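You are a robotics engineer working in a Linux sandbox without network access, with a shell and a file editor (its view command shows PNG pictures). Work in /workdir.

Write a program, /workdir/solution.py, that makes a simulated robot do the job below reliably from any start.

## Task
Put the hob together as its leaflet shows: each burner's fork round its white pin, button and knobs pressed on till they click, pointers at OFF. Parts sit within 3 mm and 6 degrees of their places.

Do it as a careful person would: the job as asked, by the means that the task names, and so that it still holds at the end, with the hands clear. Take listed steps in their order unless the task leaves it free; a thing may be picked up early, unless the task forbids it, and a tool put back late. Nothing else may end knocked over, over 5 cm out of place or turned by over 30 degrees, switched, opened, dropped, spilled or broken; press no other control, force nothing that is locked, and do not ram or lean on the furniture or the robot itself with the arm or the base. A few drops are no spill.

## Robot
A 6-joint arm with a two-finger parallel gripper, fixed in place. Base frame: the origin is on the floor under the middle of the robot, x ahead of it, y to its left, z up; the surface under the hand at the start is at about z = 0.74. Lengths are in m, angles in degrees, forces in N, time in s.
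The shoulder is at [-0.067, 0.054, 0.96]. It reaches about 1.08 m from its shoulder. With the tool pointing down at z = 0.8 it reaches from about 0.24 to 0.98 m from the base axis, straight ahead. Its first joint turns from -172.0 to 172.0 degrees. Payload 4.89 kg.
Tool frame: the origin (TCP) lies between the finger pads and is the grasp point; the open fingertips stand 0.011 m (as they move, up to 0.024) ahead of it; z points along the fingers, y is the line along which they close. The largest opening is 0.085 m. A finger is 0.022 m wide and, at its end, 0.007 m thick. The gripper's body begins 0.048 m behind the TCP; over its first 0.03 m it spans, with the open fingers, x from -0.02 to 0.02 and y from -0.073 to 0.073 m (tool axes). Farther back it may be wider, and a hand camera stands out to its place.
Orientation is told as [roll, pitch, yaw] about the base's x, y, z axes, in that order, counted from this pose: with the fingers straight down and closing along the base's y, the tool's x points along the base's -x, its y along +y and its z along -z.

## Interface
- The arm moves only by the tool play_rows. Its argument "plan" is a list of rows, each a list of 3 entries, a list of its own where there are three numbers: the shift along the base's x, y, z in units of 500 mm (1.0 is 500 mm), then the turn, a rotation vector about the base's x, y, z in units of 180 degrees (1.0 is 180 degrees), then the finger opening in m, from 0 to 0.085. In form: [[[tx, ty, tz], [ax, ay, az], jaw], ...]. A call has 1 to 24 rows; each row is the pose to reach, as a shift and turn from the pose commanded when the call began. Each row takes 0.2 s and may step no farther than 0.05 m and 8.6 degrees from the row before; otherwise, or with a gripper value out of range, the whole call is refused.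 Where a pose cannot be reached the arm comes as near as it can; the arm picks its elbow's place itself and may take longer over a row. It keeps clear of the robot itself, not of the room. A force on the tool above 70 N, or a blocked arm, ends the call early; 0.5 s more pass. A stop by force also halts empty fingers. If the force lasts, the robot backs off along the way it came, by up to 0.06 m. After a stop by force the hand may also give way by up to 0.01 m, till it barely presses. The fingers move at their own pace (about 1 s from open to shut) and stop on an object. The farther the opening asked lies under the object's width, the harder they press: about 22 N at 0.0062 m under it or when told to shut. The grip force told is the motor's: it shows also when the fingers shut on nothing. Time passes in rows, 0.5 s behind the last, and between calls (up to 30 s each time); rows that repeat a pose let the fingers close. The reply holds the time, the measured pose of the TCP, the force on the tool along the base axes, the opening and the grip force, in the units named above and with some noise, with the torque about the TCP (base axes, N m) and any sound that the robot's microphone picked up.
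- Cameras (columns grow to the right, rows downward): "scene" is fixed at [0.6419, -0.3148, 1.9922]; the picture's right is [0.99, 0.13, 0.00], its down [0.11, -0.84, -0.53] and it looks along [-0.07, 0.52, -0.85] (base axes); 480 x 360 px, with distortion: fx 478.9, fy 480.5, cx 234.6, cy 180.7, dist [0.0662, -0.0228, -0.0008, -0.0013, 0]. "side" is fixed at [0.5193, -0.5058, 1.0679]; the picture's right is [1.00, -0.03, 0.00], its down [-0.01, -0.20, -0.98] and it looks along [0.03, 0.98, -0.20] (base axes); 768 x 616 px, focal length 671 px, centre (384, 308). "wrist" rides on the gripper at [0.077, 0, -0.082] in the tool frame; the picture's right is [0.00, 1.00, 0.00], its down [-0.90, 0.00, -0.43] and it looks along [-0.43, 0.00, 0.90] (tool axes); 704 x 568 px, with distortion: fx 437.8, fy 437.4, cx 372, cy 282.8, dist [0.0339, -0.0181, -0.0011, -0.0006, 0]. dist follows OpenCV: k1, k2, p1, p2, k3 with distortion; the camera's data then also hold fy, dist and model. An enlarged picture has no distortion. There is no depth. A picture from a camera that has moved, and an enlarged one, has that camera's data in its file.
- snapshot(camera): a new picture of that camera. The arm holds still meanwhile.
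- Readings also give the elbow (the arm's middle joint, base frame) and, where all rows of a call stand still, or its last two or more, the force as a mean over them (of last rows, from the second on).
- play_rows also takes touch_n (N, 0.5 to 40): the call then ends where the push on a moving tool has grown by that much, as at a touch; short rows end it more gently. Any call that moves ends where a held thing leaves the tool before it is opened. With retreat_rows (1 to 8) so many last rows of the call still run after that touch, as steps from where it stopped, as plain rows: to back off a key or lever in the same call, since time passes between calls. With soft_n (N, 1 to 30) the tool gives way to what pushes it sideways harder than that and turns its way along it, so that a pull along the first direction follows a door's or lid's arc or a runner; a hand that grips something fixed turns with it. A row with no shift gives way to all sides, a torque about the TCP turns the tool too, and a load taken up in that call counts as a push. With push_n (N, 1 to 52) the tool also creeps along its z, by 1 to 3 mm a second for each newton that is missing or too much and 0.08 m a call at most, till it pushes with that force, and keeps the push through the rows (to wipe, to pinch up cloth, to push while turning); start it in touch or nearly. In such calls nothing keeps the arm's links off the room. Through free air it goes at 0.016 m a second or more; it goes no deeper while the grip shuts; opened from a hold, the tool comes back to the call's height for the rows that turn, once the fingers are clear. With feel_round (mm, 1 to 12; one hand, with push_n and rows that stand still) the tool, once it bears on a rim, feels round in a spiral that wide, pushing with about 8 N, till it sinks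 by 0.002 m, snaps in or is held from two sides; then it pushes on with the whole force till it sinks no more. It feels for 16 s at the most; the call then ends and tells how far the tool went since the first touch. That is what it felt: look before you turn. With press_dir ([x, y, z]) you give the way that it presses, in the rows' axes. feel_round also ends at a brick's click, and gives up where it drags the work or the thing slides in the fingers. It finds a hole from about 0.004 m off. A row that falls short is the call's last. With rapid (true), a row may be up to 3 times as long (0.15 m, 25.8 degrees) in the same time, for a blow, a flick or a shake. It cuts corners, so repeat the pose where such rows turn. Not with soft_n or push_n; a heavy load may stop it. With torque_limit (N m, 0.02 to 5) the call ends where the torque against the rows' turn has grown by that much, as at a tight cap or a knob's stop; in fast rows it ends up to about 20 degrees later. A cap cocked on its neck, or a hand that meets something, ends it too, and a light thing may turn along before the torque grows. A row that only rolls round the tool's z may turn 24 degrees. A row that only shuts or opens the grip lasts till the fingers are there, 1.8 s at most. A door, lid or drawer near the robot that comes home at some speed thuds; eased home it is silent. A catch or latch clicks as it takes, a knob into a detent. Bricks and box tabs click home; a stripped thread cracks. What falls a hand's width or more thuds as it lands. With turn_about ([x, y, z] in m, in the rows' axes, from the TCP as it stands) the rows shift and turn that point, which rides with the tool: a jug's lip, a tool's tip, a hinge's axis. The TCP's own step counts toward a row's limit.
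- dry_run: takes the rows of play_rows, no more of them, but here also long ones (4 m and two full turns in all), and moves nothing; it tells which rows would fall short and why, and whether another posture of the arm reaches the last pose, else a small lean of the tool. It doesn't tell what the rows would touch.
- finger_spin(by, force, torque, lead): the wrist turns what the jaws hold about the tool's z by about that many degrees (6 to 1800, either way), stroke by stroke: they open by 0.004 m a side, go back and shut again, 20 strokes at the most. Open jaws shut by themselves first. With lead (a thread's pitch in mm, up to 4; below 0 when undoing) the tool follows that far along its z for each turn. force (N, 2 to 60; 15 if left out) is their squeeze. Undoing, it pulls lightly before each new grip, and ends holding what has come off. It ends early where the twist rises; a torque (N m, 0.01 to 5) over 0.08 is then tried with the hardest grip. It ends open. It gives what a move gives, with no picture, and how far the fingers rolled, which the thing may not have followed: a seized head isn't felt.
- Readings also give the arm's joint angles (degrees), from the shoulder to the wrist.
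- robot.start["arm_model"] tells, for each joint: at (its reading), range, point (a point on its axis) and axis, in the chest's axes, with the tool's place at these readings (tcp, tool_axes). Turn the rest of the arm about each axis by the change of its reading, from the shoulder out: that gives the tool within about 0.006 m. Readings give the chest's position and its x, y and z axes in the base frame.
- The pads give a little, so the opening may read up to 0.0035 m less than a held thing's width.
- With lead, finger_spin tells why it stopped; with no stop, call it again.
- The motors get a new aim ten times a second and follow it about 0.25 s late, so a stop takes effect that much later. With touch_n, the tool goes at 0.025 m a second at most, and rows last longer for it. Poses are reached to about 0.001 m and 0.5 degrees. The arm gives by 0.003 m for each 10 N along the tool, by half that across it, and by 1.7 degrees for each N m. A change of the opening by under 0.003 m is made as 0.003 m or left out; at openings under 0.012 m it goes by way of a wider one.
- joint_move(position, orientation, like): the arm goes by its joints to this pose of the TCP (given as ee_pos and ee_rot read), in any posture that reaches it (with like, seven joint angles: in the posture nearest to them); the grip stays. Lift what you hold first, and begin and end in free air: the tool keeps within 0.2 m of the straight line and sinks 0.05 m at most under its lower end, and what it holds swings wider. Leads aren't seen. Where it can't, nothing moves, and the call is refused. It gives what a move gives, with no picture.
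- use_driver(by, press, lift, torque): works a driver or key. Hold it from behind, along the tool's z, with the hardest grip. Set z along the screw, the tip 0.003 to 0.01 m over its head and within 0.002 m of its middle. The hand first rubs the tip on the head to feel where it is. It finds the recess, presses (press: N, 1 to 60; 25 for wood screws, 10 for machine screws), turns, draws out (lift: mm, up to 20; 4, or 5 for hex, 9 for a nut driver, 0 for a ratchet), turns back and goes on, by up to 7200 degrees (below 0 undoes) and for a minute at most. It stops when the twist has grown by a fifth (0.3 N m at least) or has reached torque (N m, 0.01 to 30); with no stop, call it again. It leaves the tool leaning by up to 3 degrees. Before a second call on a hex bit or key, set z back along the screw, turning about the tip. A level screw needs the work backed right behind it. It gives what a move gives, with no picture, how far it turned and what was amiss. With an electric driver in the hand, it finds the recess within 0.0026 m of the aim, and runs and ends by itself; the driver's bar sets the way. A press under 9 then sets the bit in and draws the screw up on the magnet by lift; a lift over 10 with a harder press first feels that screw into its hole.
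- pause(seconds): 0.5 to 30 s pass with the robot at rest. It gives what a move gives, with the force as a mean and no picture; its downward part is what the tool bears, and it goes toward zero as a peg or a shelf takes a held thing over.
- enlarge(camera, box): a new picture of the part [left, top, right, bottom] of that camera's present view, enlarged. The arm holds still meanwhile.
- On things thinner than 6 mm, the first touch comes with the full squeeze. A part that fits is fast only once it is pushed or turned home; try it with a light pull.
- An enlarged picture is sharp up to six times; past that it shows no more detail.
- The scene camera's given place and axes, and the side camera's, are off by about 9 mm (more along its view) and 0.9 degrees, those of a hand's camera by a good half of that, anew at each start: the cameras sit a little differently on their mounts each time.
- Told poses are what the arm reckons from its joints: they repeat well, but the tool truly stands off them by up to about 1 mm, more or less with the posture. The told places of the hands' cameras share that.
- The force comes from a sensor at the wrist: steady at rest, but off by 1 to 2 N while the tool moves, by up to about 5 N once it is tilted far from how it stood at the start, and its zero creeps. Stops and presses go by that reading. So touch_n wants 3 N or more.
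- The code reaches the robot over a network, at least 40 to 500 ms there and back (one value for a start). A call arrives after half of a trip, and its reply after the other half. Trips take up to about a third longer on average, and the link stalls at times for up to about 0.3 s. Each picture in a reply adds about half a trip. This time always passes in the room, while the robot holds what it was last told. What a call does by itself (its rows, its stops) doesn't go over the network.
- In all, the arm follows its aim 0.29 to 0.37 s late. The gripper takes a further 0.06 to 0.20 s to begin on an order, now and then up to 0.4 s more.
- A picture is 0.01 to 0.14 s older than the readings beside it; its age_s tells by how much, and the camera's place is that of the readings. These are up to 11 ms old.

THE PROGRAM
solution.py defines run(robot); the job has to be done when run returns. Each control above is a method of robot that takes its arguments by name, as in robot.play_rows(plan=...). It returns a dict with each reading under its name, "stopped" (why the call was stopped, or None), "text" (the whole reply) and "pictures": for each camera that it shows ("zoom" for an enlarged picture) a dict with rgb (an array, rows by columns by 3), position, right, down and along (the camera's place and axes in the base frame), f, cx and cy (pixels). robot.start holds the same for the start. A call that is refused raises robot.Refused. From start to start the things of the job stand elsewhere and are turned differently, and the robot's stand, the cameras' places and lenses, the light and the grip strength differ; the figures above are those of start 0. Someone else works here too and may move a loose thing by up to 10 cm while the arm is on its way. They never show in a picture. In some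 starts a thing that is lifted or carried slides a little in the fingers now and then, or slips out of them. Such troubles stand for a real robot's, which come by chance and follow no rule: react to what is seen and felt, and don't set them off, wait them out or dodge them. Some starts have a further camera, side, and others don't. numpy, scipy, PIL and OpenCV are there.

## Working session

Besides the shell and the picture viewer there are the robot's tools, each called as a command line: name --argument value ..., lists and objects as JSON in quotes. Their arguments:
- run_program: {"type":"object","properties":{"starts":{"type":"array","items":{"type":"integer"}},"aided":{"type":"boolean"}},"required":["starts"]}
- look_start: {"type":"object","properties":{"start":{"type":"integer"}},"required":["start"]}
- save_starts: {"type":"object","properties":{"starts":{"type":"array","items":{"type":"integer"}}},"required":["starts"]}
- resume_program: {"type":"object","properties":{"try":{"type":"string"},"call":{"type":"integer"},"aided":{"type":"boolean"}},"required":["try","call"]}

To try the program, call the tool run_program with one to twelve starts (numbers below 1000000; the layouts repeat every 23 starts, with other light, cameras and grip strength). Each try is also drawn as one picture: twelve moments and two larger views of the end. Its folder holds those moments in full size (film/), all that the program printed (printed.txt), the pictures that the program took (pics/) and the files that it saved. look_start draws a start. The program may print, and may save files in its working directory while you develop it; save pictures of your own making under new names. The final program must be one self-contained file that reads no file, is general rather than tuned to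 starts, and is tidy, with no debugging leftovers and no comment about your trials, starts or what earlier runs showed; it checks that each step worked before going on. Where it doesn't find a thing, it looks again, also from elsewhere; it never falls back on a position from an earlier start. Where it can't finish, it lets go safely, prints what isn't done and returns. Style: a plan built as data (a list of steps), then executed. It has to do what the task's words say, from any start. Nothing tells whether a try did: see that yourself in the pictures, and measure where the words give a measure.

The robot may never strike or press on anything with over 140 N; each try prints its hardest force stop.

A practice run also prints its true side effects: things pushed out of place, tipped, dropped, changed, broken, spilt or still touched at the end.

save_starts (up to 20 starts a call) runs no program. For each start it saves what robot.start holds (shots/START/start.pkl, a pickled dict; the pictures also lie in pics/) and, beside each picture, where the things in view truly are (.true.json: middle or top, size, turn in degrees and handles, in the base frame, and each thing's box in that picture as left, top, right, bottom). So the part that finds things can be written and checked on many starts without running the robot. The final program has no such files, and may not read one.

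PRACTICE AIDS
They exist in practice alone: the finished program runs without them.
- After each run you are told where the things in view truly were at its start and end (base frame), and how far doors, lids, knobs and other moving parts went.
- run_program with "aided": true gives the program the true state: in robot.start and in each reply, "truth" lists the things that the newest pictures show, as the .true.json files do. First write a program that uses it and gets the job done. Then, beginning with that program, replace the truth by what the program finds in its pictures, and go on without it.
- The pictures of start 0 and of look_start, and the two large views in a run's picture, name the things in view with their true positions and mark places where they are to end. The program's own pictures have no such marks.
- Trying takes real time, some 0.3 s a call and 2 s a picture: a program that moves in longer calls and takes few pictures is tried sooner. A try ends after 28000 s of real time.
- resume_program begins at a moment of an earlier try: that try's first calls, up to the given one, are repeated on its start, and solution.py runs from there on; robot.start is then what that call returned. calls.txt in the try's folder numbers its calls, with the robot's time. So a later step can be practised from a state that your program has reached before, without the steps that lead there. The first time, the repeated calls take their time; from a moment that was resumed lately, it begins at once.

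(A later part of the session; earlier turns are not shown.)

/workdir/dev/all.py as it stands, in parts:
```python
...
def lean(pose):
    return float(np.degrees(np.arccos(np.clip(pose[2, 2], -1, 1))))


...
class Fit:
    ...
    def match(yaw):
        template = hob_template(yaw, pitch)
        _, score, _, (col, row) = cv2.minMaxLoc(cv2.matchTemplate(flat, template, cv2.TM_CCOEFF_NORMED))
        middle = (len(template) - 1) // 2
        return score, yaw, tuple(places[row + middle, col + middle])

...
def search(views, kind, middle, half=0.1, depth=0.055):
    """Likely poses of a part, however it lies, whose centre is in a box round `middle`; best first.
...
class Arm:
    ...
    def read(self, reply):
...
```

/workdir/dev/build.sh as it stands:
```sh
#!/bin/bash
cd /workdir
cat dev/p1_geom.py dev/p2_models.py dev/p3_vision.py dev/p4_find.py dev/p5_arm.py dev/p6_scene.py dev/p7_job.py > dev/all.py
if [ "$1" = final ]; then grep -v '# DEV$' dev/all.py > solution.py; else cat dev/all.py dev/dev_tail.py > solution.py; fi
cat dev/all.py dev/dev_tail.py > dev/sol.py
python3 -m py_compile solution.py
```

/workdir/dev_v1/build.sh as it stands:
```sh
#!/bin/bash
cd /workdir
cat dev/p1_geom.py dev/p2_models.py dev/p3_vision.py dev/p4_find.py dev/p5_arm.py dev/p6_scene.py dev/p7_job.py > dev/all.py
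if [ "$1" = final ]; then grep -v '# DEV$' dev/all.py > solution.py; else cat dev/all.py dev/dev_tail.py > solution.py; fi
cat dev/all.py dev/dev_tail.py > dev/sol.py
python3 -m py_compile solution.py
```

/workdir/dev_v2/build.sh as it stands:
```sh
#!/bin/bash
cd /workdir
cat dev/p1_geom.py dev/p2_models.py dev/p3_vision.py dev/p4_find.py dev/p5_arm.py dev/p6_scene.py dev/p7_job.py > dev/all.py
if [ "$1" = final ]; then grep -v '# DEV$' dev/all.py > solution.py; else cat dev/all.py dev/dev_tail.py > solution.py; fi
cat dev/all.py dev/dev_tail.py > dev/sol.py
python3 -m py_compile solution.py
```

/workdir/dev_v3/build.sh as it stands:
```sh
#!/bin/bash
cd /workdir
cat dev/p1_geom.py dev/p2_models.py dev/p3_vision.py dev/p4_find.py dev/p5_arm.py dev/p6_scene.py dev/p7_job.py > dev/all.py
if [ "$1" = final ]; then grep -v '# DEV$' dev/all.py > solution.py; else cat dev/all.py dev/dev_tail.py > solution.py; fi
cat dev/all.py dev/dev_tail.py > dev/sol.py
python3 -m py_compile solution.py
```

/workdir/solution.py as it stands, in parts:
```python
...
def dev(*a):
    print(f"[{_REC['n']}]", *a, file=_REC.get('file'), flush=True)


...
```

```bash
cd /workdir; grep -A14 "pick igniter" runs/025_start43/log.txt | cut -c1-200; echo; grep -B10 -A6 "TROUBLE the part has shifted" runs/025_start45/log.txt | cut -c1-200; echo; grep -B10 -A12 "hob was not" runs/025_start37/log.txt | cut -c1-200
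python3 - <<'E'
import pickle,glob,re,numpy as np
# all natural slips: kind, height of hand, rows since the lift began
for d in sorted(glob.glob('/workdir/runs/0{}_*'.format('[12][0-9]'))):
    try: L=open(d+'/log.txt').read().split('\n')
    except: continue
    if re.search(r'runs/01[3-8]',d): continue
    for i,l in enumerate(L):
        if 'held thing left' in l:
            j=max(k for k in range(i) if ' pick ' in L[k]); w=max(k for k in range(i) if 'width' in L[k])
            nxt=[x for x in L[i:i+12] if 'examine' in x][:1]
            p=re.search(r'\[([\d. ,-]+)\] ([\d.]+)$',l)
            print(d[14:], re.sub(r' lean.*','',L[j][L[j].index('pick')+5:]), 'calls after grip',int(re.match(r'\[(\d+)',l).group(1))-int(re.match(r'\[(\d+)',L[w]).group(1)), re.search(r'row \d+',l).group(0), p.group(1), '->', nxt and re.search(r'\[\(.*?\)|\[\]',nxt[0]).group(0))
E
```

```text
[186]  pick igniter button [245.51 582.63 740.03] lean 0 yaw 60 tilt 0 open 0.032 cost 1.67
[188]   seen d(0.0 -0.3 -0.1 | 0.0 -0.0 -0.0)
[190]   close 1.0 1.0 d(0.3 0.4 -0.2 | 0.0 -0.0 -0.0)
[192]   width 20.0
[194]   grip 0.97 0.51 d(-0.3 0.1 -0.3 | 0.0 -0.0 0.0)
[195]     ! 334.9 thud, thud stopped in row 6: the held thing left the tool; th [0.3504, 0.6326, 0.8846] 0.0
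[195] TROUBLE the part left the fingers
[195] igniter button
[204]   examine igniter button 0.55 []
[206] survey -0.03 -0.35 missing ['igniter button']
[208] survey -0.13 0 missing ['igniter button']
[210] survey -0.03 0.35 missing ['igniter button']
[212] survey -0.12 0.22 missing ['igniter button']
[214] survey 0.12 0.4 missing ['igniter button']
[216] survey -0.1 0.55 missing ['igniter button']

[250]   push 20 d(0.1 -0.8 0.4 | -0.4 -0.1 -0.4) [-2.5 -4.5  3.7] True
[255]   sits right knob 2 0.84 1.0 d(-0.2 -0.2 -0.5 | -0.6 0.4 -0.4) askew 0.8
[255] pan support of the small burner
[255]  pick pan support [394.24 970.31 740.22] lean 0 yaw 76 tilt 28 open 0.0176 cost 3.67
[257]   seen d(-0.6 -0.2 0.5 | 0.1 0.2 0.1)
[259]   close 0.88 0.94 d(0.3 -0.0 0.3 | 0.1 -0.1 0.0)
[261]   width 5.7
[263]   grip 0.81 0.72 d(0.2 -0.4 -0.3 | -0.3 -0.0 -0.0)
[265]   grip 0.08 0.72 d(0.7 -0.4 -0.4 | -0.5 0.1 -0.6)
[265]   SLID 0.25 0.94 tool d(23.8 0.4 8.5 | -0.2 12.3 0.0)
[265] TROUBLE the part has shifted in the fingers
[265] pan support of the small burner
[265]  aside pan support [244.46 840.66 766.93] lean 0 hand 28
[271] pan support of the small burner
[280]   examine pan support 0.72 [(982, 0.93, 0, [218.0, 815.0, 766.0])]
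[280] pan support of the small burner
[287]   measure hob 0.98 0.9 d(0.0 -0.0 0.0 | 0.0 0.0 0.0)

[138]   width 58.0
[139] FAULT hob shifted
[140]   grip 0.93 0.73 d(-0.1 0.5 -0.0 | 0.2 0.0 0.0)
[142]   grip 0.85 0.73 d(-0.0 -0.1 0.0 | 0.0 0.0 0.2)
[142]   hob 0.02 0.56 d(0.2 0.1 0.0 | -0.0 -0.0 0.0)
[149]   measure hob 0.05 0.68 d(1.6 -0.8 -0.0 | -0.0 0.0 0.3)
[151] sight 0.4 0.48 1.0
[153] sight 0.53 0.5 0.44
[155] sight 0.47 0.49 0.5
[157] sight 0.33 0.06 1.0
[157] TROUBLE the hob was not found
[157] large burner cap
[157]  aside large burner cap [578.91 401.86 745.17] lean 0 hand 0
[162] large burner cap
[171]   examine large burner cap 0.72 [(282, 0.89, 1, [579.0, 401.0, 748.0]), (63, 0.51, 179, [579.0, 401.0, 750.0])]
[171] large burner cap
[178]   measure hob 0.06 0.93 d(0.8 -1.0 0.0 | 0.0 -0.0 0.3)
[180] sight 0.81 0.96 1.0
[187]   measure hob 1.0 0.94 d(-0.4 -0.0 0.0 | -0.0 -0.0 -0.0)
[187]   sits large flame ring 3 0.7 1.0 d(0.3 -0.1 0.1 | 0.1 -0.3 -1.6) askew 0.0
[187]   sits small burner cap 3 0.83 1.0 d(-0.2 -0.2 -0.0 | 0.3 -0.3 -0.0) askew 0.0
[187] large burner cap
[187]  pick large burner cap [578.62 401.35 741.21] lean 1 yaw 26 tilt 0 open 0.07 cost 0.07
012_start17 knob [399.31 387.09 740.95] calls after grip 1 row 9 0.3985, 0.3863, 0.8911 -> []
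012_start18 small burner base [619.87 214.08 740.45] calls after grip 1 row 6 0.6185, 0.2139, 0.8503 -> []
012_start18 small burner base [618.53 212.63 740.3 ] calls after grip 1 row 7 0.6181, 0.2128, 0.872 -> []
012_start23 small burner base [593.93 179.27 739.33] calls after grip 3 row 8 0.6196, 0.2936, 0.8774 -> []
020_start18 small burner cap [160.21 712.91 741.12] calls after grip 1 row 8 0.1602, 0.7131, 0.8688 -> [(262, 0.95, 1, [160.0, 713.0, 748.0])
020_start23 small flame ring [238.15 801.65 738.97] calls after grip 3 row 9 0.438, 0.6972, 0.869 -> [(449, 0.89, 0, [362.0, 743.0, 747.0])
020_start23 knob [370.46 432.99 739.21] calls after grip 1 row 9 0.3706, 0.4331, 0.8935 -> [(250, 0.9, 1, [417.0, 428.0, 752.0])
020_start30 large burner base [230.93 733.95 739.51] calls after grip 1 row 6 0.2311, 0.7321, 0.8466 -> [(525, 0.91, 0, [237.0, 729.0, 750.0])
020_start32 large burner base [ -5.03 927.8  739.62] calls after grip 1 row 6 -0.0023, 0.9248, 0.8495 -> [(504, 0.89, 0, [-14.0, 939.0, 750.0])
020_start35 large flame ring [702.35 285.95 740.19] calls after grip 3 row 5 0.6825, 0.3991, 0.8694 -> [(513, 0.9, 0, [706.0, 329.0, 748.0])
021_start27 pan support [810.85 463.8  740.19] calls after grip 1 row 9 0.7977, 0.4246, 0.9236 -> [(1033, 0.95, 0, [807.0, 464.0, 766.0])
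021_start30 large flame ring [715.26 413.79 739.04] calls after grip 1 row 8 0.716, 0.4141, 0.8688 -> [(519, 0.9, 0, [717.0, 413.0, 747.0])
021_start30 pan support [369.74 969.24 739.18] calls after grip 3 row 12 0.4859, 0.7044, 0.9458 -> [(750, 0.82, 0, [480.0, 736.0, 821.0])
023_start43 large burner base [ 17.76 927.64 740.02] calls after grip 1 row 6 0.0167, 0.9267, 0.8568 -> [(501, 0.9, 0, [27.0, 926.0, 750.0])
023_start45 small burner base [542.87 394.3  740.23] calls after grip 1 row 5 0.5433, 0.394, 0.8373 -> [(425, 0.86, 1, [542.0, 395.0, 750.0])
024_start37 pan support [768.2  493.54 740.19] calls after grip 1 row 6 0.7366, 0.4654, 0.8757 -> [(940, 0.91, 0, [765.0, 492.0, 767.0])
025_start43 igniter button [245.51 582.63 740.03] calls after grip 3 row 6 0.3504, 0.6326, 0.8846 -> []
```

```bash
cd /workdir; dev/build.sh final; grep -c "DEV\|dev(\|_REC\|pickle" solution.py; awk 'length>120' solution.py; md5sum solution.py
```

```text
0
11033056bb19ecee39e0df163250d653  solution.py
```

run_program --starts '[48,49,50,51,52,53,54,55,56,57,58,59]'

```text
start 48: the program ran to its end; ended at 673 s after 354 calls; force stops 0; side effects: none; picture: runs/026_start48/film.png
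truly, at the start (base frame, m): tabletop hob middle [0.418, 0.713, 0.783], turned -41.0 degrees; small burner base middle [0.581, 0.483, 0.751], turned -17.0 degrees; small flame ring middle [0.102, 0.81, 0.748], turned -98.0 degrees; small burner cap middle [0.004, 0.868, 0.747], turned -128.0 degrees; pan support middle [0.189, 0.939, 0.766], turned -61.0 degrees; large burner base middle [0.14, 0.702, 0.751], turned 149.0 degrees; large flame ring middle [0.694, 0.534, 0.748], turned -97.0 degrees; large burner cap middle [0.709, 0.192, 0.747], turned -22.0 degrees; pan support middle [0.768, 0.365, 0.766], turned 131.0 degrees; hob knob middle [0.216, 0.647, 0.753], turned -175.0 degrees; hob knob middle [0.387, 0.475, 0.753], turned 90.0 degrees; igniter button middle [0.392, 0.384, 0.748], turned 20.0 degrees
truly, at the end (base frame, m): tabletop hob middle [0.418, 0.713, 0.783], turned -41.0 degrees; small burner base middle [0.374, 0.796, 0.806], turned -41.0 degrees; small flame ring middle [0.369, 0.79, 0.82], turned -110.0 degrees; small burner cap middle [0.369, 0.79, 0.83], turned -154.0 degrees; pan support middle [0.369, 0.79, 0.821], turned -42.0 degrees; large burner base middle [0.505, 0.68, 0.806], turned -41.0 degrees; large flame ring middle [0.501, 0.674, 0.82], turned 4.0 degrees; large burner cap middle [0.501, 0.673, 0.83], turned 54.0 degrees; pan support middle [0.501, 0.674, 0.821], turned 138.0 degrees; hob knob middle [0.287, 0.698, 0.809], turned -41.0 degrees; hob knob middle [0.419, 0.582, 0.809], turned -41.0 degrees; igniter button middle [0.353, 0.64, 0.804], turned 39.0 degrees; hob leaflet middle [0.681, 0.847, 0.873], turned -50.0 degrees
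large flame ring: the part left the fingers
large burner cap: the part left the fingers
pan support of the large burner: the part left the fingers
The hob is assembled.

start 49: the program ran to its end; ended at 665 s after 357 calls; force stops 0; side effects: none; picture: runs/026_start49/film.png
truly, at the start (base frame, m): tabletop hob middle [0.491, 0.569, 0.783], turned -49.0 degrees; small burner base middle [0.468, 0.268, 0.751], turned 131.0 degrees; small flame ring middle [0.374, 0.794, 0.748], turned 174.0 degrees; small burner cap middle [0.196, 0.738, 0.747], turned -160.0 degrees; pan support middle [0.26, 0.874, 0.766], turned 47.0 degrees; large burner base middle [0.361, 0.408, 0.751], turned -137.0 degrees; large flame ring middle [0.59, 0.123, 0.748], turned 91.0 degrees; large burner cap middle [0.684, 0.161, 0.747], turned 18.0 degrees; pan support middle [0.743, 0.309, 0.766], turned -40.0 degrees; hob knob middle [0.214, 0.633, 0.753], turned -156.0 degrees; hob knob middle [0.43, 0.336, 0.753], turned 97.0 degrees; igniter button middle [0.263, 0.475, 0.748], turned 7.0 degrees
truly, at the end (base frame, m): tabletop hob middle [0.491, 0.569, 0.783], turned -49.0 degrees; small burner base middle [0.458, 0.656, 0.806], turned -49.0 degrees; small flame ring middle [0.452, 0.651, 0.82], turned -130.0 degrees; small burner cap middle [0.452, 0.652, 0.83], turned -168.0 degrees; pan support middle [0.452, 0.651, 0.821], turned 41.0 degrees; large burner base middle [0.573, 0.523, 0.806], turned -49.0 degrees; large flame ring middle [0.568, 0.519, 0.82], turned 131.0 degrees; large burner cap middle [0.568, 0.519, 0.83], turned 65.0 degrees; pan support middle [0.568, 0.519, 0.821], turned -49.0 degrees; hob knob middle [0.36,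 0.571, 0.809], turned -49.0 degrees; hob knob middle [0.475, 0.438, 0.809], turned -49.0 degrees; igniter button middle [0.417, 0.505, 0.804], turned 2.0 degrees; hob leaflet middle [0.711, 0.722, 0.873], turned -44.0 degrees
small burner base: the part left the fingers
small burner base: the part left the fingers
large burner base: the part left the fingers
large burner base: the part left the fingers
right knob: the part left the fingers
The hob is assembled.

start 50: the program ran to its end; ended at 528 s after 274 calls; force stops 0; side effects: none; picture: runs/026_start50/film.png
truly, at the start (base frame, m): tabletop hob middle [0.485, 0.632, 0.783], turned -48.0 degrees; small burner base middle [0.671, 0.328, 0.751], turned 127.0 degrees; small flame ring middle [0.149, 0.851, 0.748], turned -75.0 degrees; small burner cap middle [0.165, 0.626, 0.747], turned 112.0 degrees; pan support middle [0.317, 0.933, 0.766], turned 14.0 degrees; large burner base middle [0.093, 0.713, 0.751], turned -154.0 degrees; large flame ring middle [0.68, 0.161, 0.748], turned 52.0 degrees; large burner cap middle [0.538, 0.315, 0.747], turned -30.0 degrees; pan support middle [0.811, 0.463, 0.766], turned -153.0 degrees; hob knob middle [0.258, 0.547, 0.753], turned -133.0 degrees; hob knob middle [0.433, 0.413, 0.753], turned -120.0 degrees; igniter button middle [0.334, 0.481, 0.748], turned -35.0 degrees
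truly, at the end (base frame, m): tabletop hob middle [0.485, 0.632, 0.783], turned -48.0 degrees; small burner base middle [0.449, 0.718, 0.806], turned -48.0 degrees; small flame ring middle [0.444, 0.713, 0.82], turned -94.0 degrees; small burner cap middle [0.445, 0.713, 0.83], turned 108.0 degrees; pan support middle [0.444, 0.714, 0.821], turned 42.0 degrees; large burner base middle [0.568, 0.588, 0.806], turned -48.0 degrees; large flame ring middle [0.563, 0.584, 0.82], turned 95.0 degrees; large burner cap middle [0.563, 0.584, 0.83], turned -2.0 degrees; pan support middle [0.563, 0.584, 0.821], turned 132.0 degrees; hob knob middle [0.353, 0.631, 0.809], turned -48.0 degrees; hob knob middle [0.472, 0.501, 0.809], turned -48.0 degrees; igniter button middle [0.413, 0.566, 0.804], turned -39.0 degrees; hob leaflet middle [0.694, 0.826, 0.873], turned -38.0 degrees
large flame ring: the part left the fingers
The hob is assembled.

start 51: the program ran to its end; ended at 460 s after 252 calls; force stops 0; side effects: none; picture: runs/026_start51/film.png
truly, at the start (base frame, m): tabletop hob middle [0.605, 0.571, 0.783], turned -136.0 degrees; small burner base middle [0.752, 0.452, 0.751], turned 87.0 degrees; small flame ring middle [0.372, 0.702, 0.748], turned 120.0 degrees; small burner cap middle [0.483, 0.751, 0.747], turned -45.0 degrees; pan support middle [0.341, 0.87, 0.766], turned 164.0 degrees; large burner base middle [0.255, 0.632, 0.751], turned 132.0 degrees; large flame ring middle [0.751, 0.207, 0.748], turned 154.0 degrees; large burner cap middle [0.661, 0.325, 0.747], turned -56.0 degrees; pan support middle [0.861, 0.341, 0.766], turned -33.0 degrees; hob knob middle [0.364, 0.595, 0.753], turned 7.0 degrees; hob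 knob middle [0.57, 0.256, 0.753], turned -169.0 degrees; igniter button middle [0.492, 0.374, 0.748], turned -52.0 degrees
truly, at the end (base frame, m): tabletop hob middle [0.605, 0.571, 0.783], turned -136.0 degrees; small burner base middle [0.691, 0.608, 0.806], turned -137.0 degrees; small flame ring middle [0.686, 0.613, 0.82], turned 46.0 degrees; small burner cap middle [0.686, 0.613, 0.83], turned -104.0 degrees; pan support middle [0.558, 0.492, 0.821], turned 133.0 degrees; large burner base middle [0.563, 0.487, 0.806], turned -136.0 degrees; large flame ring middle [0.558, 0.492, 0.82], turned 142.0 degrees; large burner cap middle [0.558, 0.492, 0.83], turned -68.0 degrees; pan support middle [0.686, 0.614, 0.821], turned -46.0 degrees; hob knob middle [0.6, 0.702, 0.809], turned -136.0 degrees; hob knob middle [0.473, 0.581, 0.809], turned -136.0 degrees; igniter button middle [0.537, 0.641, 0.804], turned -39.0 degrees; hob leaflet middle [0.785, 0.841, 0.873], turned -44.0 degrees
The hob is assembled.

start 52: the program ran to its end; ended at 437 s after 248 calls; force stops 0; side effects: none; picture: runs/026_start52/film.png
truly, at the start (base frame, m): tabletop hob middle [0.519, 0.673, 0.783], turned -36.0 degrees; small burner base middle [0.7, 0.339, 0.751], turned 71.0 degrees; small flame ring middle [0.067, 0.822, 0.748], turned 73.0 degrees; small burner cap middle [0.097, 0.728, 0.747], turned 7.0 degrees; pan support middle [0.297, 0.98, 0.766], turned -171.0 degrees; large burner base middle [0.209, 0.758, 0.751], turned -32.0 degrees; large flame ring middle [0.546, 0.306, 0.748], turned 70.0 degrees; large burner cap middle [0.636, 0.403, 0.747], turned 32.0 degrees; pan support middle [0.825, 0.432, 0.766], turned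 56.0 degrees; hob knob middle [0.233, 0.613, 0.753], turned 77.0 degrees; hob knob middle [0.444, 0.438, 0.753], turned 138.0 degrees; igniter button middle [0.42, 0.492, 0.748], turned 75.0 degrees
truly, at the end (base frame, m): tabletop hob middle [0.519, 0.673, 0.783], turned -36.0 degrees; small burner base middle [0.467, 0.751, 0.806], turned -36.0 degrees; small flame ring middle [0.463, 0.745, 0.82], turned 53.0 degrees; small burner cap middle [0.464, 0.745, 0.83], turned -14.0 degrees; pan support middle [0.463, 0.746, 0.821], turned 144.0 degrees; large burner base middle [0.609, 0.647, 0.806], turned -36.0 degrees; large flame ring middle [0.605, 0.641, 0.82], turned 92.0 degrees; large burner cap middle [0.605, 0.641, 0.83], turned 55.0 degrees; pan support middle [0.605, 0.642, 0.821], turned 53.0 degrees; hob knob middle [0.39, 0.647, 0.809], turned -36.0 degrees; hob knob middle [0.532, 0.542, 0.809], turned -36.0 degrees; igniter button middle [0.461, 0.594, 0.804], turned 70.0 degrees; hob leaflet middle [0.747, 0.836, 0.873], turned -46.0 degrees
The hob is assembled.

start 53: the program ran to its end; ended at 473 s after 269 calls; force stops 0; side effects: none; picture: runs/026_start53/film.png
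truly, at the start (base frame, m): tabletop hob middle [0.53, 0.672, 0.783], turned -45.0 degrees; small burner base middle [0.601, 0.398, 0.751], turned -63.0 degrees; small flame ring middle [0.164, 0.944, 0.748], turned 180.0 degrees; small burner cap middle [0.21, 0.853, 0.747], turned 89.0 degrees; pan support middle [0.369, 0.968, 0.766], turned -8.0 degrees; large burner base middle [0.231, 0.74, 0.751], turned 3.0 degrees; large flame ring middle [0.716, 0.414, 0.748], turned 167.0 degrees; large burner cap middle [0.649, 0.326, 0.747], turned 20.0 degrees; pan support middle [0.807, 0.533, 0.766], turned 145.0 degrees; hob knob middle [0.29, 0.616, 0.753], turned -51.0 degrees; hob knob middle [0.484, 0.445, 0.753], turned -57.0 degrees; igniter button middle [0.389, 0.566, 0.748], turned 19.0 degrees
truly, at the end (base frame, m): tabletop hob middle [0.53, 0.672, 0.783], turned -45.0 degrees; small burner base middle [0.49, 0.756, 0.806], turned -45.0 degrees; small flame ring middle [0.485, 0.751, 0.82], turned 137.0 degrees; small burner cap middle [0.486, 0.752, 0.83], turned 57.0 degrees; pan support middle [0.486, 0.751, 0.821], turned 45.0 degrees; large burner base middle [0.615, 0.632, 0.806], turned -45.0 degrees; large flame ring middle [0.61, 0.627, 0.82], turned -163.0 degrees; large burner cap middle [0.609, 0.628, 0.83], turned 51.0 degrees; pan support middle [0.61, 0.628, 0.821], turned 135.0 degrees; hob knob middle [0.399, 0.665, 0.809], turned -45.0 degrees; hob knob middle [0.523, 0.54, 0.809], turned -45.0 degrees; igniter button middle [0.461, 0.602, 0.804], turned 23.0 degrees; hob leaflet middle [0.757, 0.902, 0.873], turned -44.0 degrees
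pan support of the large burner: the part left the fingers
The hob is assembled.

start 54: the program ran to its end; ended at 426 s after 247 calls; force stops 0; side effects: none; picture: runs/026_start54/film.png
truly, at the start (base frame, m): tabletop hob middle [0.631, 0.618, 0.783], turned -45.0 degrees; small burner base middle [0.676, 0.282, 0.751], turned -159.0 degrees; small flame ring middle [0.223, 0.88, 0.748], turned 107.0 degrees; small burner cap middle [0.323, 0.763, 0.747], turned 138.0 degrees; pan support middle [0.487, 0.909, 0.766], turned 9.0 degrees; large burner base middle [0.326, 0.601, 0.751], turned -37.0 degrees; large flame ring middle [0.768, 0.223, 0.748], turned -155.0 degrees; large burner cap middle [0.731, 0.358, 0.747], turned -122.0 degrees; pan support middle [0.914, 0.436, 0.766], turned 71.0 degrees; hob knob middle [0.41, 0.542, 0.753], turned -99.0 degrees; hob knob middle [0.595, 0.331, 0.753], turned 159.0 degrees; igniter button middle [0.629, 0.38, 0.748], turned 18.0 degrees
truly, at the end (base frame, m): tabletop hob middle [0.631, 0.618, 0.783], turned -45.0 degrees; small burner base middle [0.592, 0.703, 0.806], turned -46.0 degrees; small flame ring middle [0.586, 0.698, 0.82], turned 77.0 degrees; small burner cap middle [0.586, 0.698, 0.83], turned 123.0 degrees; pan support middle [0.587, 0.699, 0.821], turned -45.0 degrees; large burner base middle [0.716, 0.579, 0.806], turned -45.0 degrees; large flame ring middle [0.711, 0.574, 0.82], turned -127.0 degrees; large burner cap middle [0.711, 0.574, 0.83], turned -95.0 degrees; pan support middle [0.711, 0.573, 0.821], turned 45.0 degrees; hob knob middle [0.499, 0.612, 0.809], turned -45.0 degrees; hob knob middle [0.623, 0.487, 0.809], turned -45.0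 degrees; igniter button middle [0.561, 0.549, 0.804], turned 4.0 degrees; hob leaflet middle [0.851, 0.851, 0.873], turned -45.0 degrees
The hob is assembled.

start 55: the program ran to its end; ended at 544 s after 312 calls; force stops 0; side effects: none; picture: runs/026_start55/film.png
truly, at the start (base frame, m): tabletop hob middle [0.412, 0.7, 0.783], turned -52.0 degrees; small burner base middle [0.431, 0.373, 0.751], turned 173.0 degrees; small flame ring middle [0.199, 0.632, 0.748], turned -37.0 degrees; small burner cap middle [0.1, 0.855, 0.747], turned 11.0 degrees; pan support middle [0.183, 0.984, 0.766], turned -88.0 degrees; large burner base middle [-0.004, 0.921, 0.751], turned -169.0 degrees; large flame ring middle [0.54, 0.29, 0.748], turned -39.0 degrees; large burner cap middle [0.502, 0.441, 0.747], turned -41.0 degrees; pan support middle [0.699, 0.419, 0.766], turned -18.0 degrees; hob knob middle [0.107, 0.7, 0.753], turned -125.0 degrees; hob knob middle [0.359, 0.486, 0.753], turned 145.0 degrees; igniter button middle [0.302, 0.548, 0.748], turned 115.0 degrees
truly, at the end (base frame, m): tabletop hob middle [0.412, 0.7, 0.783], turned -52.0 degrees; small burner base middle [0.382, 0.789, 0.806], turned -52.0 degrees; small flame ring middle [0.377, 0.784, 0.82], turned -44.0 degrees; small burner cap middle [0.377, 0.784, 0.83], turned -12.0 degrees; pan support middle [0.377, 0.784, 0.821], turned -51.0 degrees; large burner base middle [0.492, 0.651, 0.806], turned -52.0 degrees; large flame ring middle [0.486, 0.646, 0.82], turned -3.0 degrees; large burner cap middle [0.487, 0.647, 0.83], turned -3.0 degrees; pan support middle [0.486, 0.647, 0.821], turned 39.0 degrees; hob knob middle [0.28, 0.708, 0.809],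 turned -52.0 degrees; hob knob middle [0.39, 0.57, 0.809], turned -51.0 degrees; igniter button middle [0.335, 0.639, 0.804], turned 115.0 degrees; hob leaflet middle [0.539, 1.0, 0.873], turned -49.0 degrees
large burner base: the part is no longer as it was
large flame ring: the part left the fingers
igniter button: the part left the fingers
The hob is assembled.

start 56: the program ran to its end; ended at 485 s after 261 calls; force stops 0; side effects: none; picture: runs/026_start56/film.png
truly, at the start (base frame, m): tabletop hob middle [0.617, 0.635, 0.783], turned -47.0 degrees; small burner base middle [0.723, 0.222, 0.751], turned -99.0 degrees; small flame ring middle [0.206, 0.935, 0.748], turned -68.0 degrees; small burner cap middle [0.325, 0.729, 0.747], turned 125.0 degrees; pan support middle [0.489, 0.939, 0.766], turned 50.0 degrees; large burner base middle [0.367, 0.602, 0.751], turned -6.0 degrees; large flame ring middle [0.804, 0.174, 0.748], turned -20.0 degrees; large burner cap middle [0.679, 0.338, 0.747], turned 140.0 degrees; pan support middle [0.915, 0.5, 0.766], turned 142.0 degrees; hob knob middle [0.469, 0.513, 0.753], turned -76.0 degrees; hob knob middle [0.559, 0.384, 0.753], turned 69.0 degrees; igniter button middle [0.544, 0.466, 0.748], turned -102.0 degrees
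truly, at the end (base frame, m): tabletop hob middle [0.617, 0.635, 0.783], turned -47.0 degrees; small burner base middle [0.58, 0.721, 0.806], turned -47.0 degrees; small flame ring middle [0.575, 0.717, 0.82], turned -98.0 degrees; small burner cap middle [0.575, 0.716, 0.83], turned 106.0 degrees; pan support middle [0.576, 0.717, 0.821], turned 42.0 degrees; large burner base middle [0.7, 0.592, 0.806], turned -48.0 degrees; large flame ring middle [0.695, 0.587, 0.82], turned 4.0 degrees; large burner cap middle [0.695, 0.588, 0.83], turned 152.0 degrees; pan support middle [0.694, 0.588, 0.821], turned 133.0 degrees; hob knob middle [0.485, 0.633, 0.809], turned -47.0 degrees; hob knob middle [0.604, 0.504, 0.809], turned -47.0 degrees; igniter button middle [0.545, 0.568, 0.804], turned -92.0 degrees; hob leaflet middle [0.851, 0.851, 0.873], turned -45.0 degrees
small burner base: the part is no longer as it was
The hob is assembled.

start 57: the program ran to its end; ended at 639 s after 333 calls; force stops 0; side effects: none; picture: runs/026_start57/film.png
truly, at the start (base frame, m): tabletop hob middle [0.513, 0.59, 0.783], turned 44.0 degrees; small burner base middle [0.72, 0.197, 0.751], turned 43.0 degrees; small flame ring middle [0.152, 0.763, 0.748], turned -25.0 degrees; small burner cap middle [0.413, 0.743, 0.747], turned 108.0 degrees; pan support middle [0.249, 0.979, 0.766], turned -44.0 degrees; large burner base middle [0.078, 0.854, 0.751], turned 97.0 degrees; large flame ring middle [0.521, 0.226, 0.748], turned -83.0 degrees; large burner cap middle [0.631, 0.349, 0.747], turned -24.0 degrees; pan support middle [0.784, 0.459, 0.766], turned 100.0 degrees; hob knob middle [0.282, 0.69, 0.753], turned -9.0 degrees; hob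 knob middle [0.437, 0.345, 0.753], turned -121.0 degrees; igniter button middle [0.366, 0.423, 0.748], turned -121.0 degrees
truly, at the end (base frame, m): tabletop hob middle [0.513, 0.59, 0.783], turned 44.0 degrees; small burner base middle [0.428, 0.551, 0.806], turned 44.0 degrees; small flame ring middle [0.432, 0.546, 0.82], turned -115.0 degrees; small burner cap middle [0.432, 0.546, 0.83], turned 17.0 degrees; pan support middle [0.559, 0.67, 0.821], turned -136.0 degrees; large burner base middle [0.554, 0.675, 0.806], turned 44.0 degrees; large flame ring middle [0.558, 0.669, 0.82], turned -98.0 degrees; large burner cap middle [0.558, 0.67, 0.83], turned -43.0 degrees; pan support middle [0.433, 0.546, 0.821], turned 44.0 degrees; hob knob middle [0.645, 0.581, 0.809], turned 45.0 degrees; hob knob middle [0.519, 0.458, 0.809], turned 45.0 degrees; igniter button middle [0.582, 0.52, 0.804], turned -50.0 degrees; hob leaflet middle [0.685, 0.859, 0.873], turned -48.0 degrees
igniter button: the part left the fingers
igniter button: the part is no longer as it was
The hob is assembled.

start 58: the program ran to its end; ended at 474 s after 252 calls; force stops 0; side effects: none; picture: runs/026_start58/film.png
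truly, at the start (base frame, m): tabletop hob middle [0.563, 0.642, 0.783], turned -41.0 degrees; small burner base middle [0.605, 0.308, 0.751], turned -125.0 degrees; small flame ring middle [0.115, 0.819, 0.748], turned 119.0 degrees; small burner cap middle [0.233, 0.81, 0.747], turned -80.0 degrees; pan support middle [0.295, 0.977, 0.766], turned -3.0 degrees; large burner base middle [0.28, 0.72, 0.751], turned -6.0 degrees; large flame ring middle [0.702, 0.286, 0.748], turned 37.0 degrees; large burner cap middle [0.695, 0.399, 0.747], turned -50.0 degrees; pan support middle [0.939, 0.536, 0.766], turned -53.0 degrees; hob knob middle [0.342, 0.594, 0.753], turned 175.0 degrees; hob knob middle [0.555, 0.361, 0.753], turned -98.0 degrees; igniter button middle [0.484, 0.443, 0.748], turned 50.0 degrees
truly, at the end (base frame, m): tabletop hob middle [0.563, 0.642, 0.783], turned -41.0 degrees; small burner base middle [0.519, 0.724, 0.806], turned -42.0 degrees; small flame ring middle [0.513, 0.719, 0.82], turned 94.0 degrees; small burner cap middle [0.513, 0.719, 0.83], turned -106.0 degrees; pan support middle [0.513, 0.719, 0.821], turned -41.0 degrees; large burner base middle [0.65, 0.608, 0.806], turned -41.0 degrees; large flame ring middle [0.645, 0.602, 0.82], turned 57.0 degrees; large burner cap middle [0.646, 0.602, 0.83], turned -32.0 degrees; pan support middle [0.645, 0.602, 0.821], turned -42.0 degrees; hob knob middle [0.432, 0.627, 0.809], turned -42.0 degrees; hob knob middle [0.564, 0.51, 0.809], turned -42.0 degrees; igniter button middle [0.498, 0.568, 0.804], turned 70.0 degrees; hob leaflet middle [0.773, 0.888, 0.873], turned -48.0 degrees
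The hob is assembled.

start 59: the program ran to its end; ended at 444 s after 261 calls; force stops 0; side effects: none; picture: runs/026_start59/film.png
truly, at the start (base frame, m): tabletop hob middle [0.488, 0.586, 0.783], turned -48.0 degrees; small burner base middle [0.605, 0.236, 0.751], turned -134.0 degrees; small flame ring middle [0.135, 0.718, 0.748], turned -17.0 degrees; small burner cap middle [0.196, 0.609, 0.747], turned 174.0 degrees; pan support middle [0.366, 0.896, 0.766], turned 55.0 degrees; large burner base middle [0.262, 0.733, 0.751], turned -121.0 degrees; large flame ring middle [0.759, 0.215, 0.748], turned -65.0 degrees; large burner cap middle [0.564, 0.332, 0.747], turned -50.0 degrees; pan support middle [0.782, 0.434, 0.766], turned -61.0 degrees; hob knob middle [0.263, 0.506, 0.753], turned 128.0 degrees; hob knob middle [0.44, 0.344, 0.753], turned -26.0 degrees; igniter button middle [0.332, 0.456, 0.748], turned 50.0 degrees
truly, at the end (base frame, m): tabletop hob middle [0.488, 0.585, 0.783], turned -47.0 degrees; small burner base middle [0.453, 0.672, 0.806], turned -47.0 degrees; small flame ring middle [0.447, 0.667, 0.82], turned -48.0 degrees; small burner cap middle [0.447, 0.666, 0.83], turned 158.0 degrees; pan support middle [0.448, 0.667, 0.821], turned 133.0 degrees; large burner base middle [0.572, 0.542, 0.806], turned -48.0 degrees; large flame ring middle [0.567, 0.537, 0.82], turned -23.0 degrees; large burner cap middle [0.566, 0.537, 0.83], turned 20.0 degrees; pan support middle [0.566, 0.538, 0.821], turned -137.0 degrees; hob knob middle [0.357, 0.584, 0.809], turned -47.0 degrees; hob knob middle [0.476, 0.454, 0.809], turned -47.0 degrees; igniter button middle [0.416, 0.519, 0.804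], turned 46.0 degrees; hob leaflet middle [0.774, 0.768, 0.873], turned -49.0 degrees
small burner base: the part is no longer as it was
The hob is assembled.
```

```bash
cd /workdir && md5sum solution.py && wc -l solution.py && python -m py_compile solution.py && echo compiles; grep -n -i -E "DEV|truth|open\(|imwrite|pickle|np\.save|np\.load|start [0-9]" solution.py | head -20; ls runs | tail -14; for d in runs/026_*; do echo "== $d"; cat $d/printed.txt | head -30; done
```

```text
11033056bb19ecee39e0df163250d653  solution.py
1810 solution.py
compiles
025_start43
025_start45
026_start48
026_start49
026_start50
026_start51
026_start52
026_start53
026_start54
026_start55
026_start56
026_start57
026_start58
026_start59
== runs/026_start48
large flame ring: the part left the fingers
large burner cap: the part left the fingers
pan support of the large burner: the part left the fingers
The hob is assembled.
== runs/026_start49
small burner base: the part left the fingers
small burner base: the part left the fingers
large burner base: the part left the fingers
large burner base: the part left the fingers
right knob: the part left the fingers
The hob is assembled.
== runs/026_start50
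large flame ring: the part left the fingers
The hob is assembled.
== runs/026_start51
The hob is assembled.
== runs/026_start52
The hob is assembled.
== runs/026_start53
pan support of the large burner: the part left the fingers
The hob is assembled.
== runs/026_start54
The hob is assembled.
== runs/026_start55
large burner base: the part is no longer as it was
large flame ring: the part left the fingers
igniter button: the part left the fingers
The hob is assembled.
== runs/026_start56
small burner base: the part is no longer as it was
The hob is assembled.
== runs/026_start57
igniter button: the part left the fingers
igniter button: the part is no longer as it was
The hob is assembled.
== runs/026_start58
The hob is assembled.
== runs/026_start59
small burner base: the part is no longer as it was
The hob is assembled.
```

View /workdir/runs/026_start49/film.png

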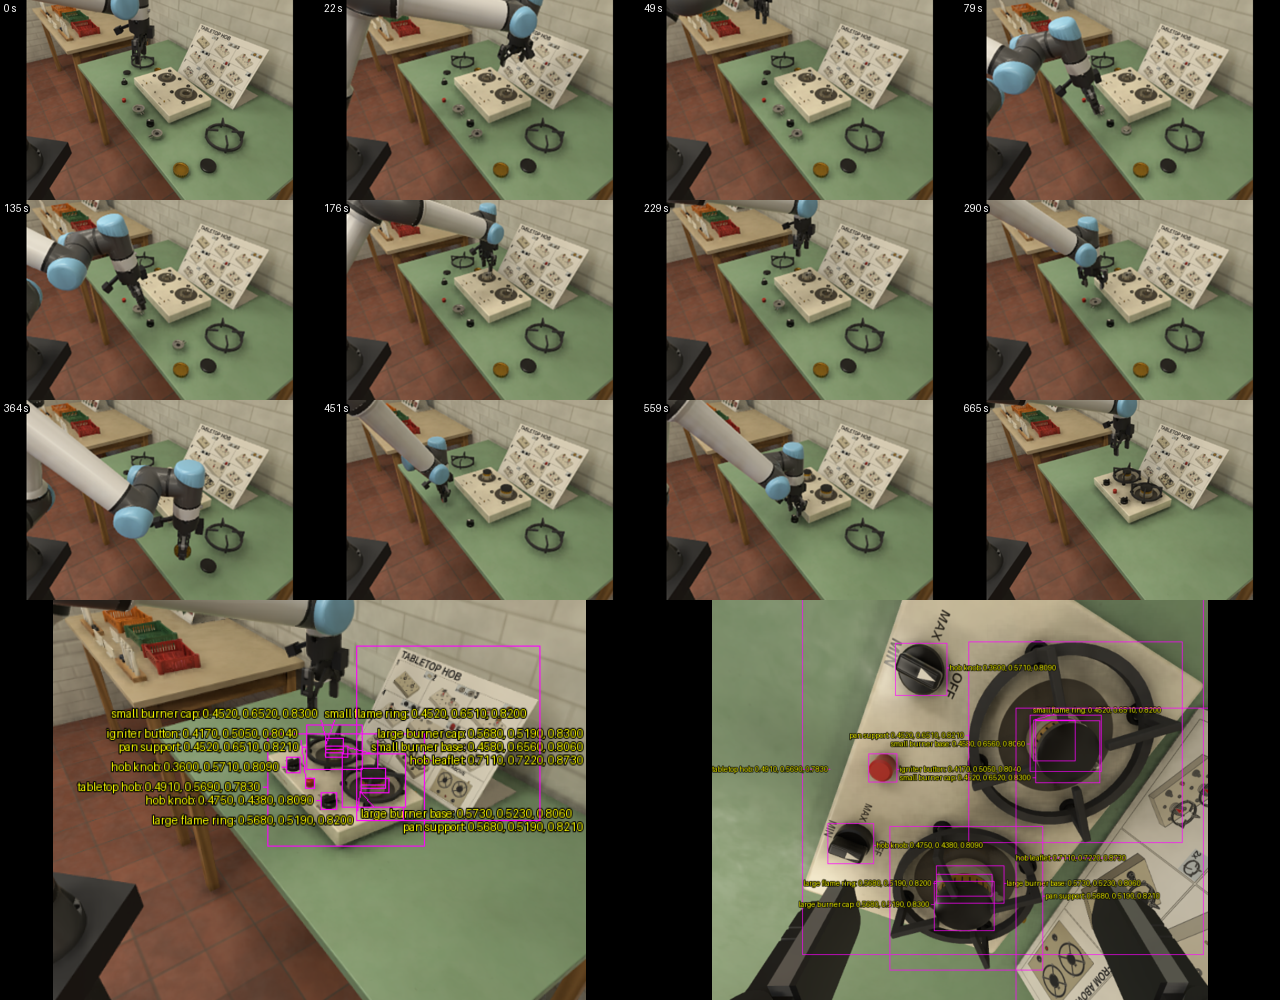

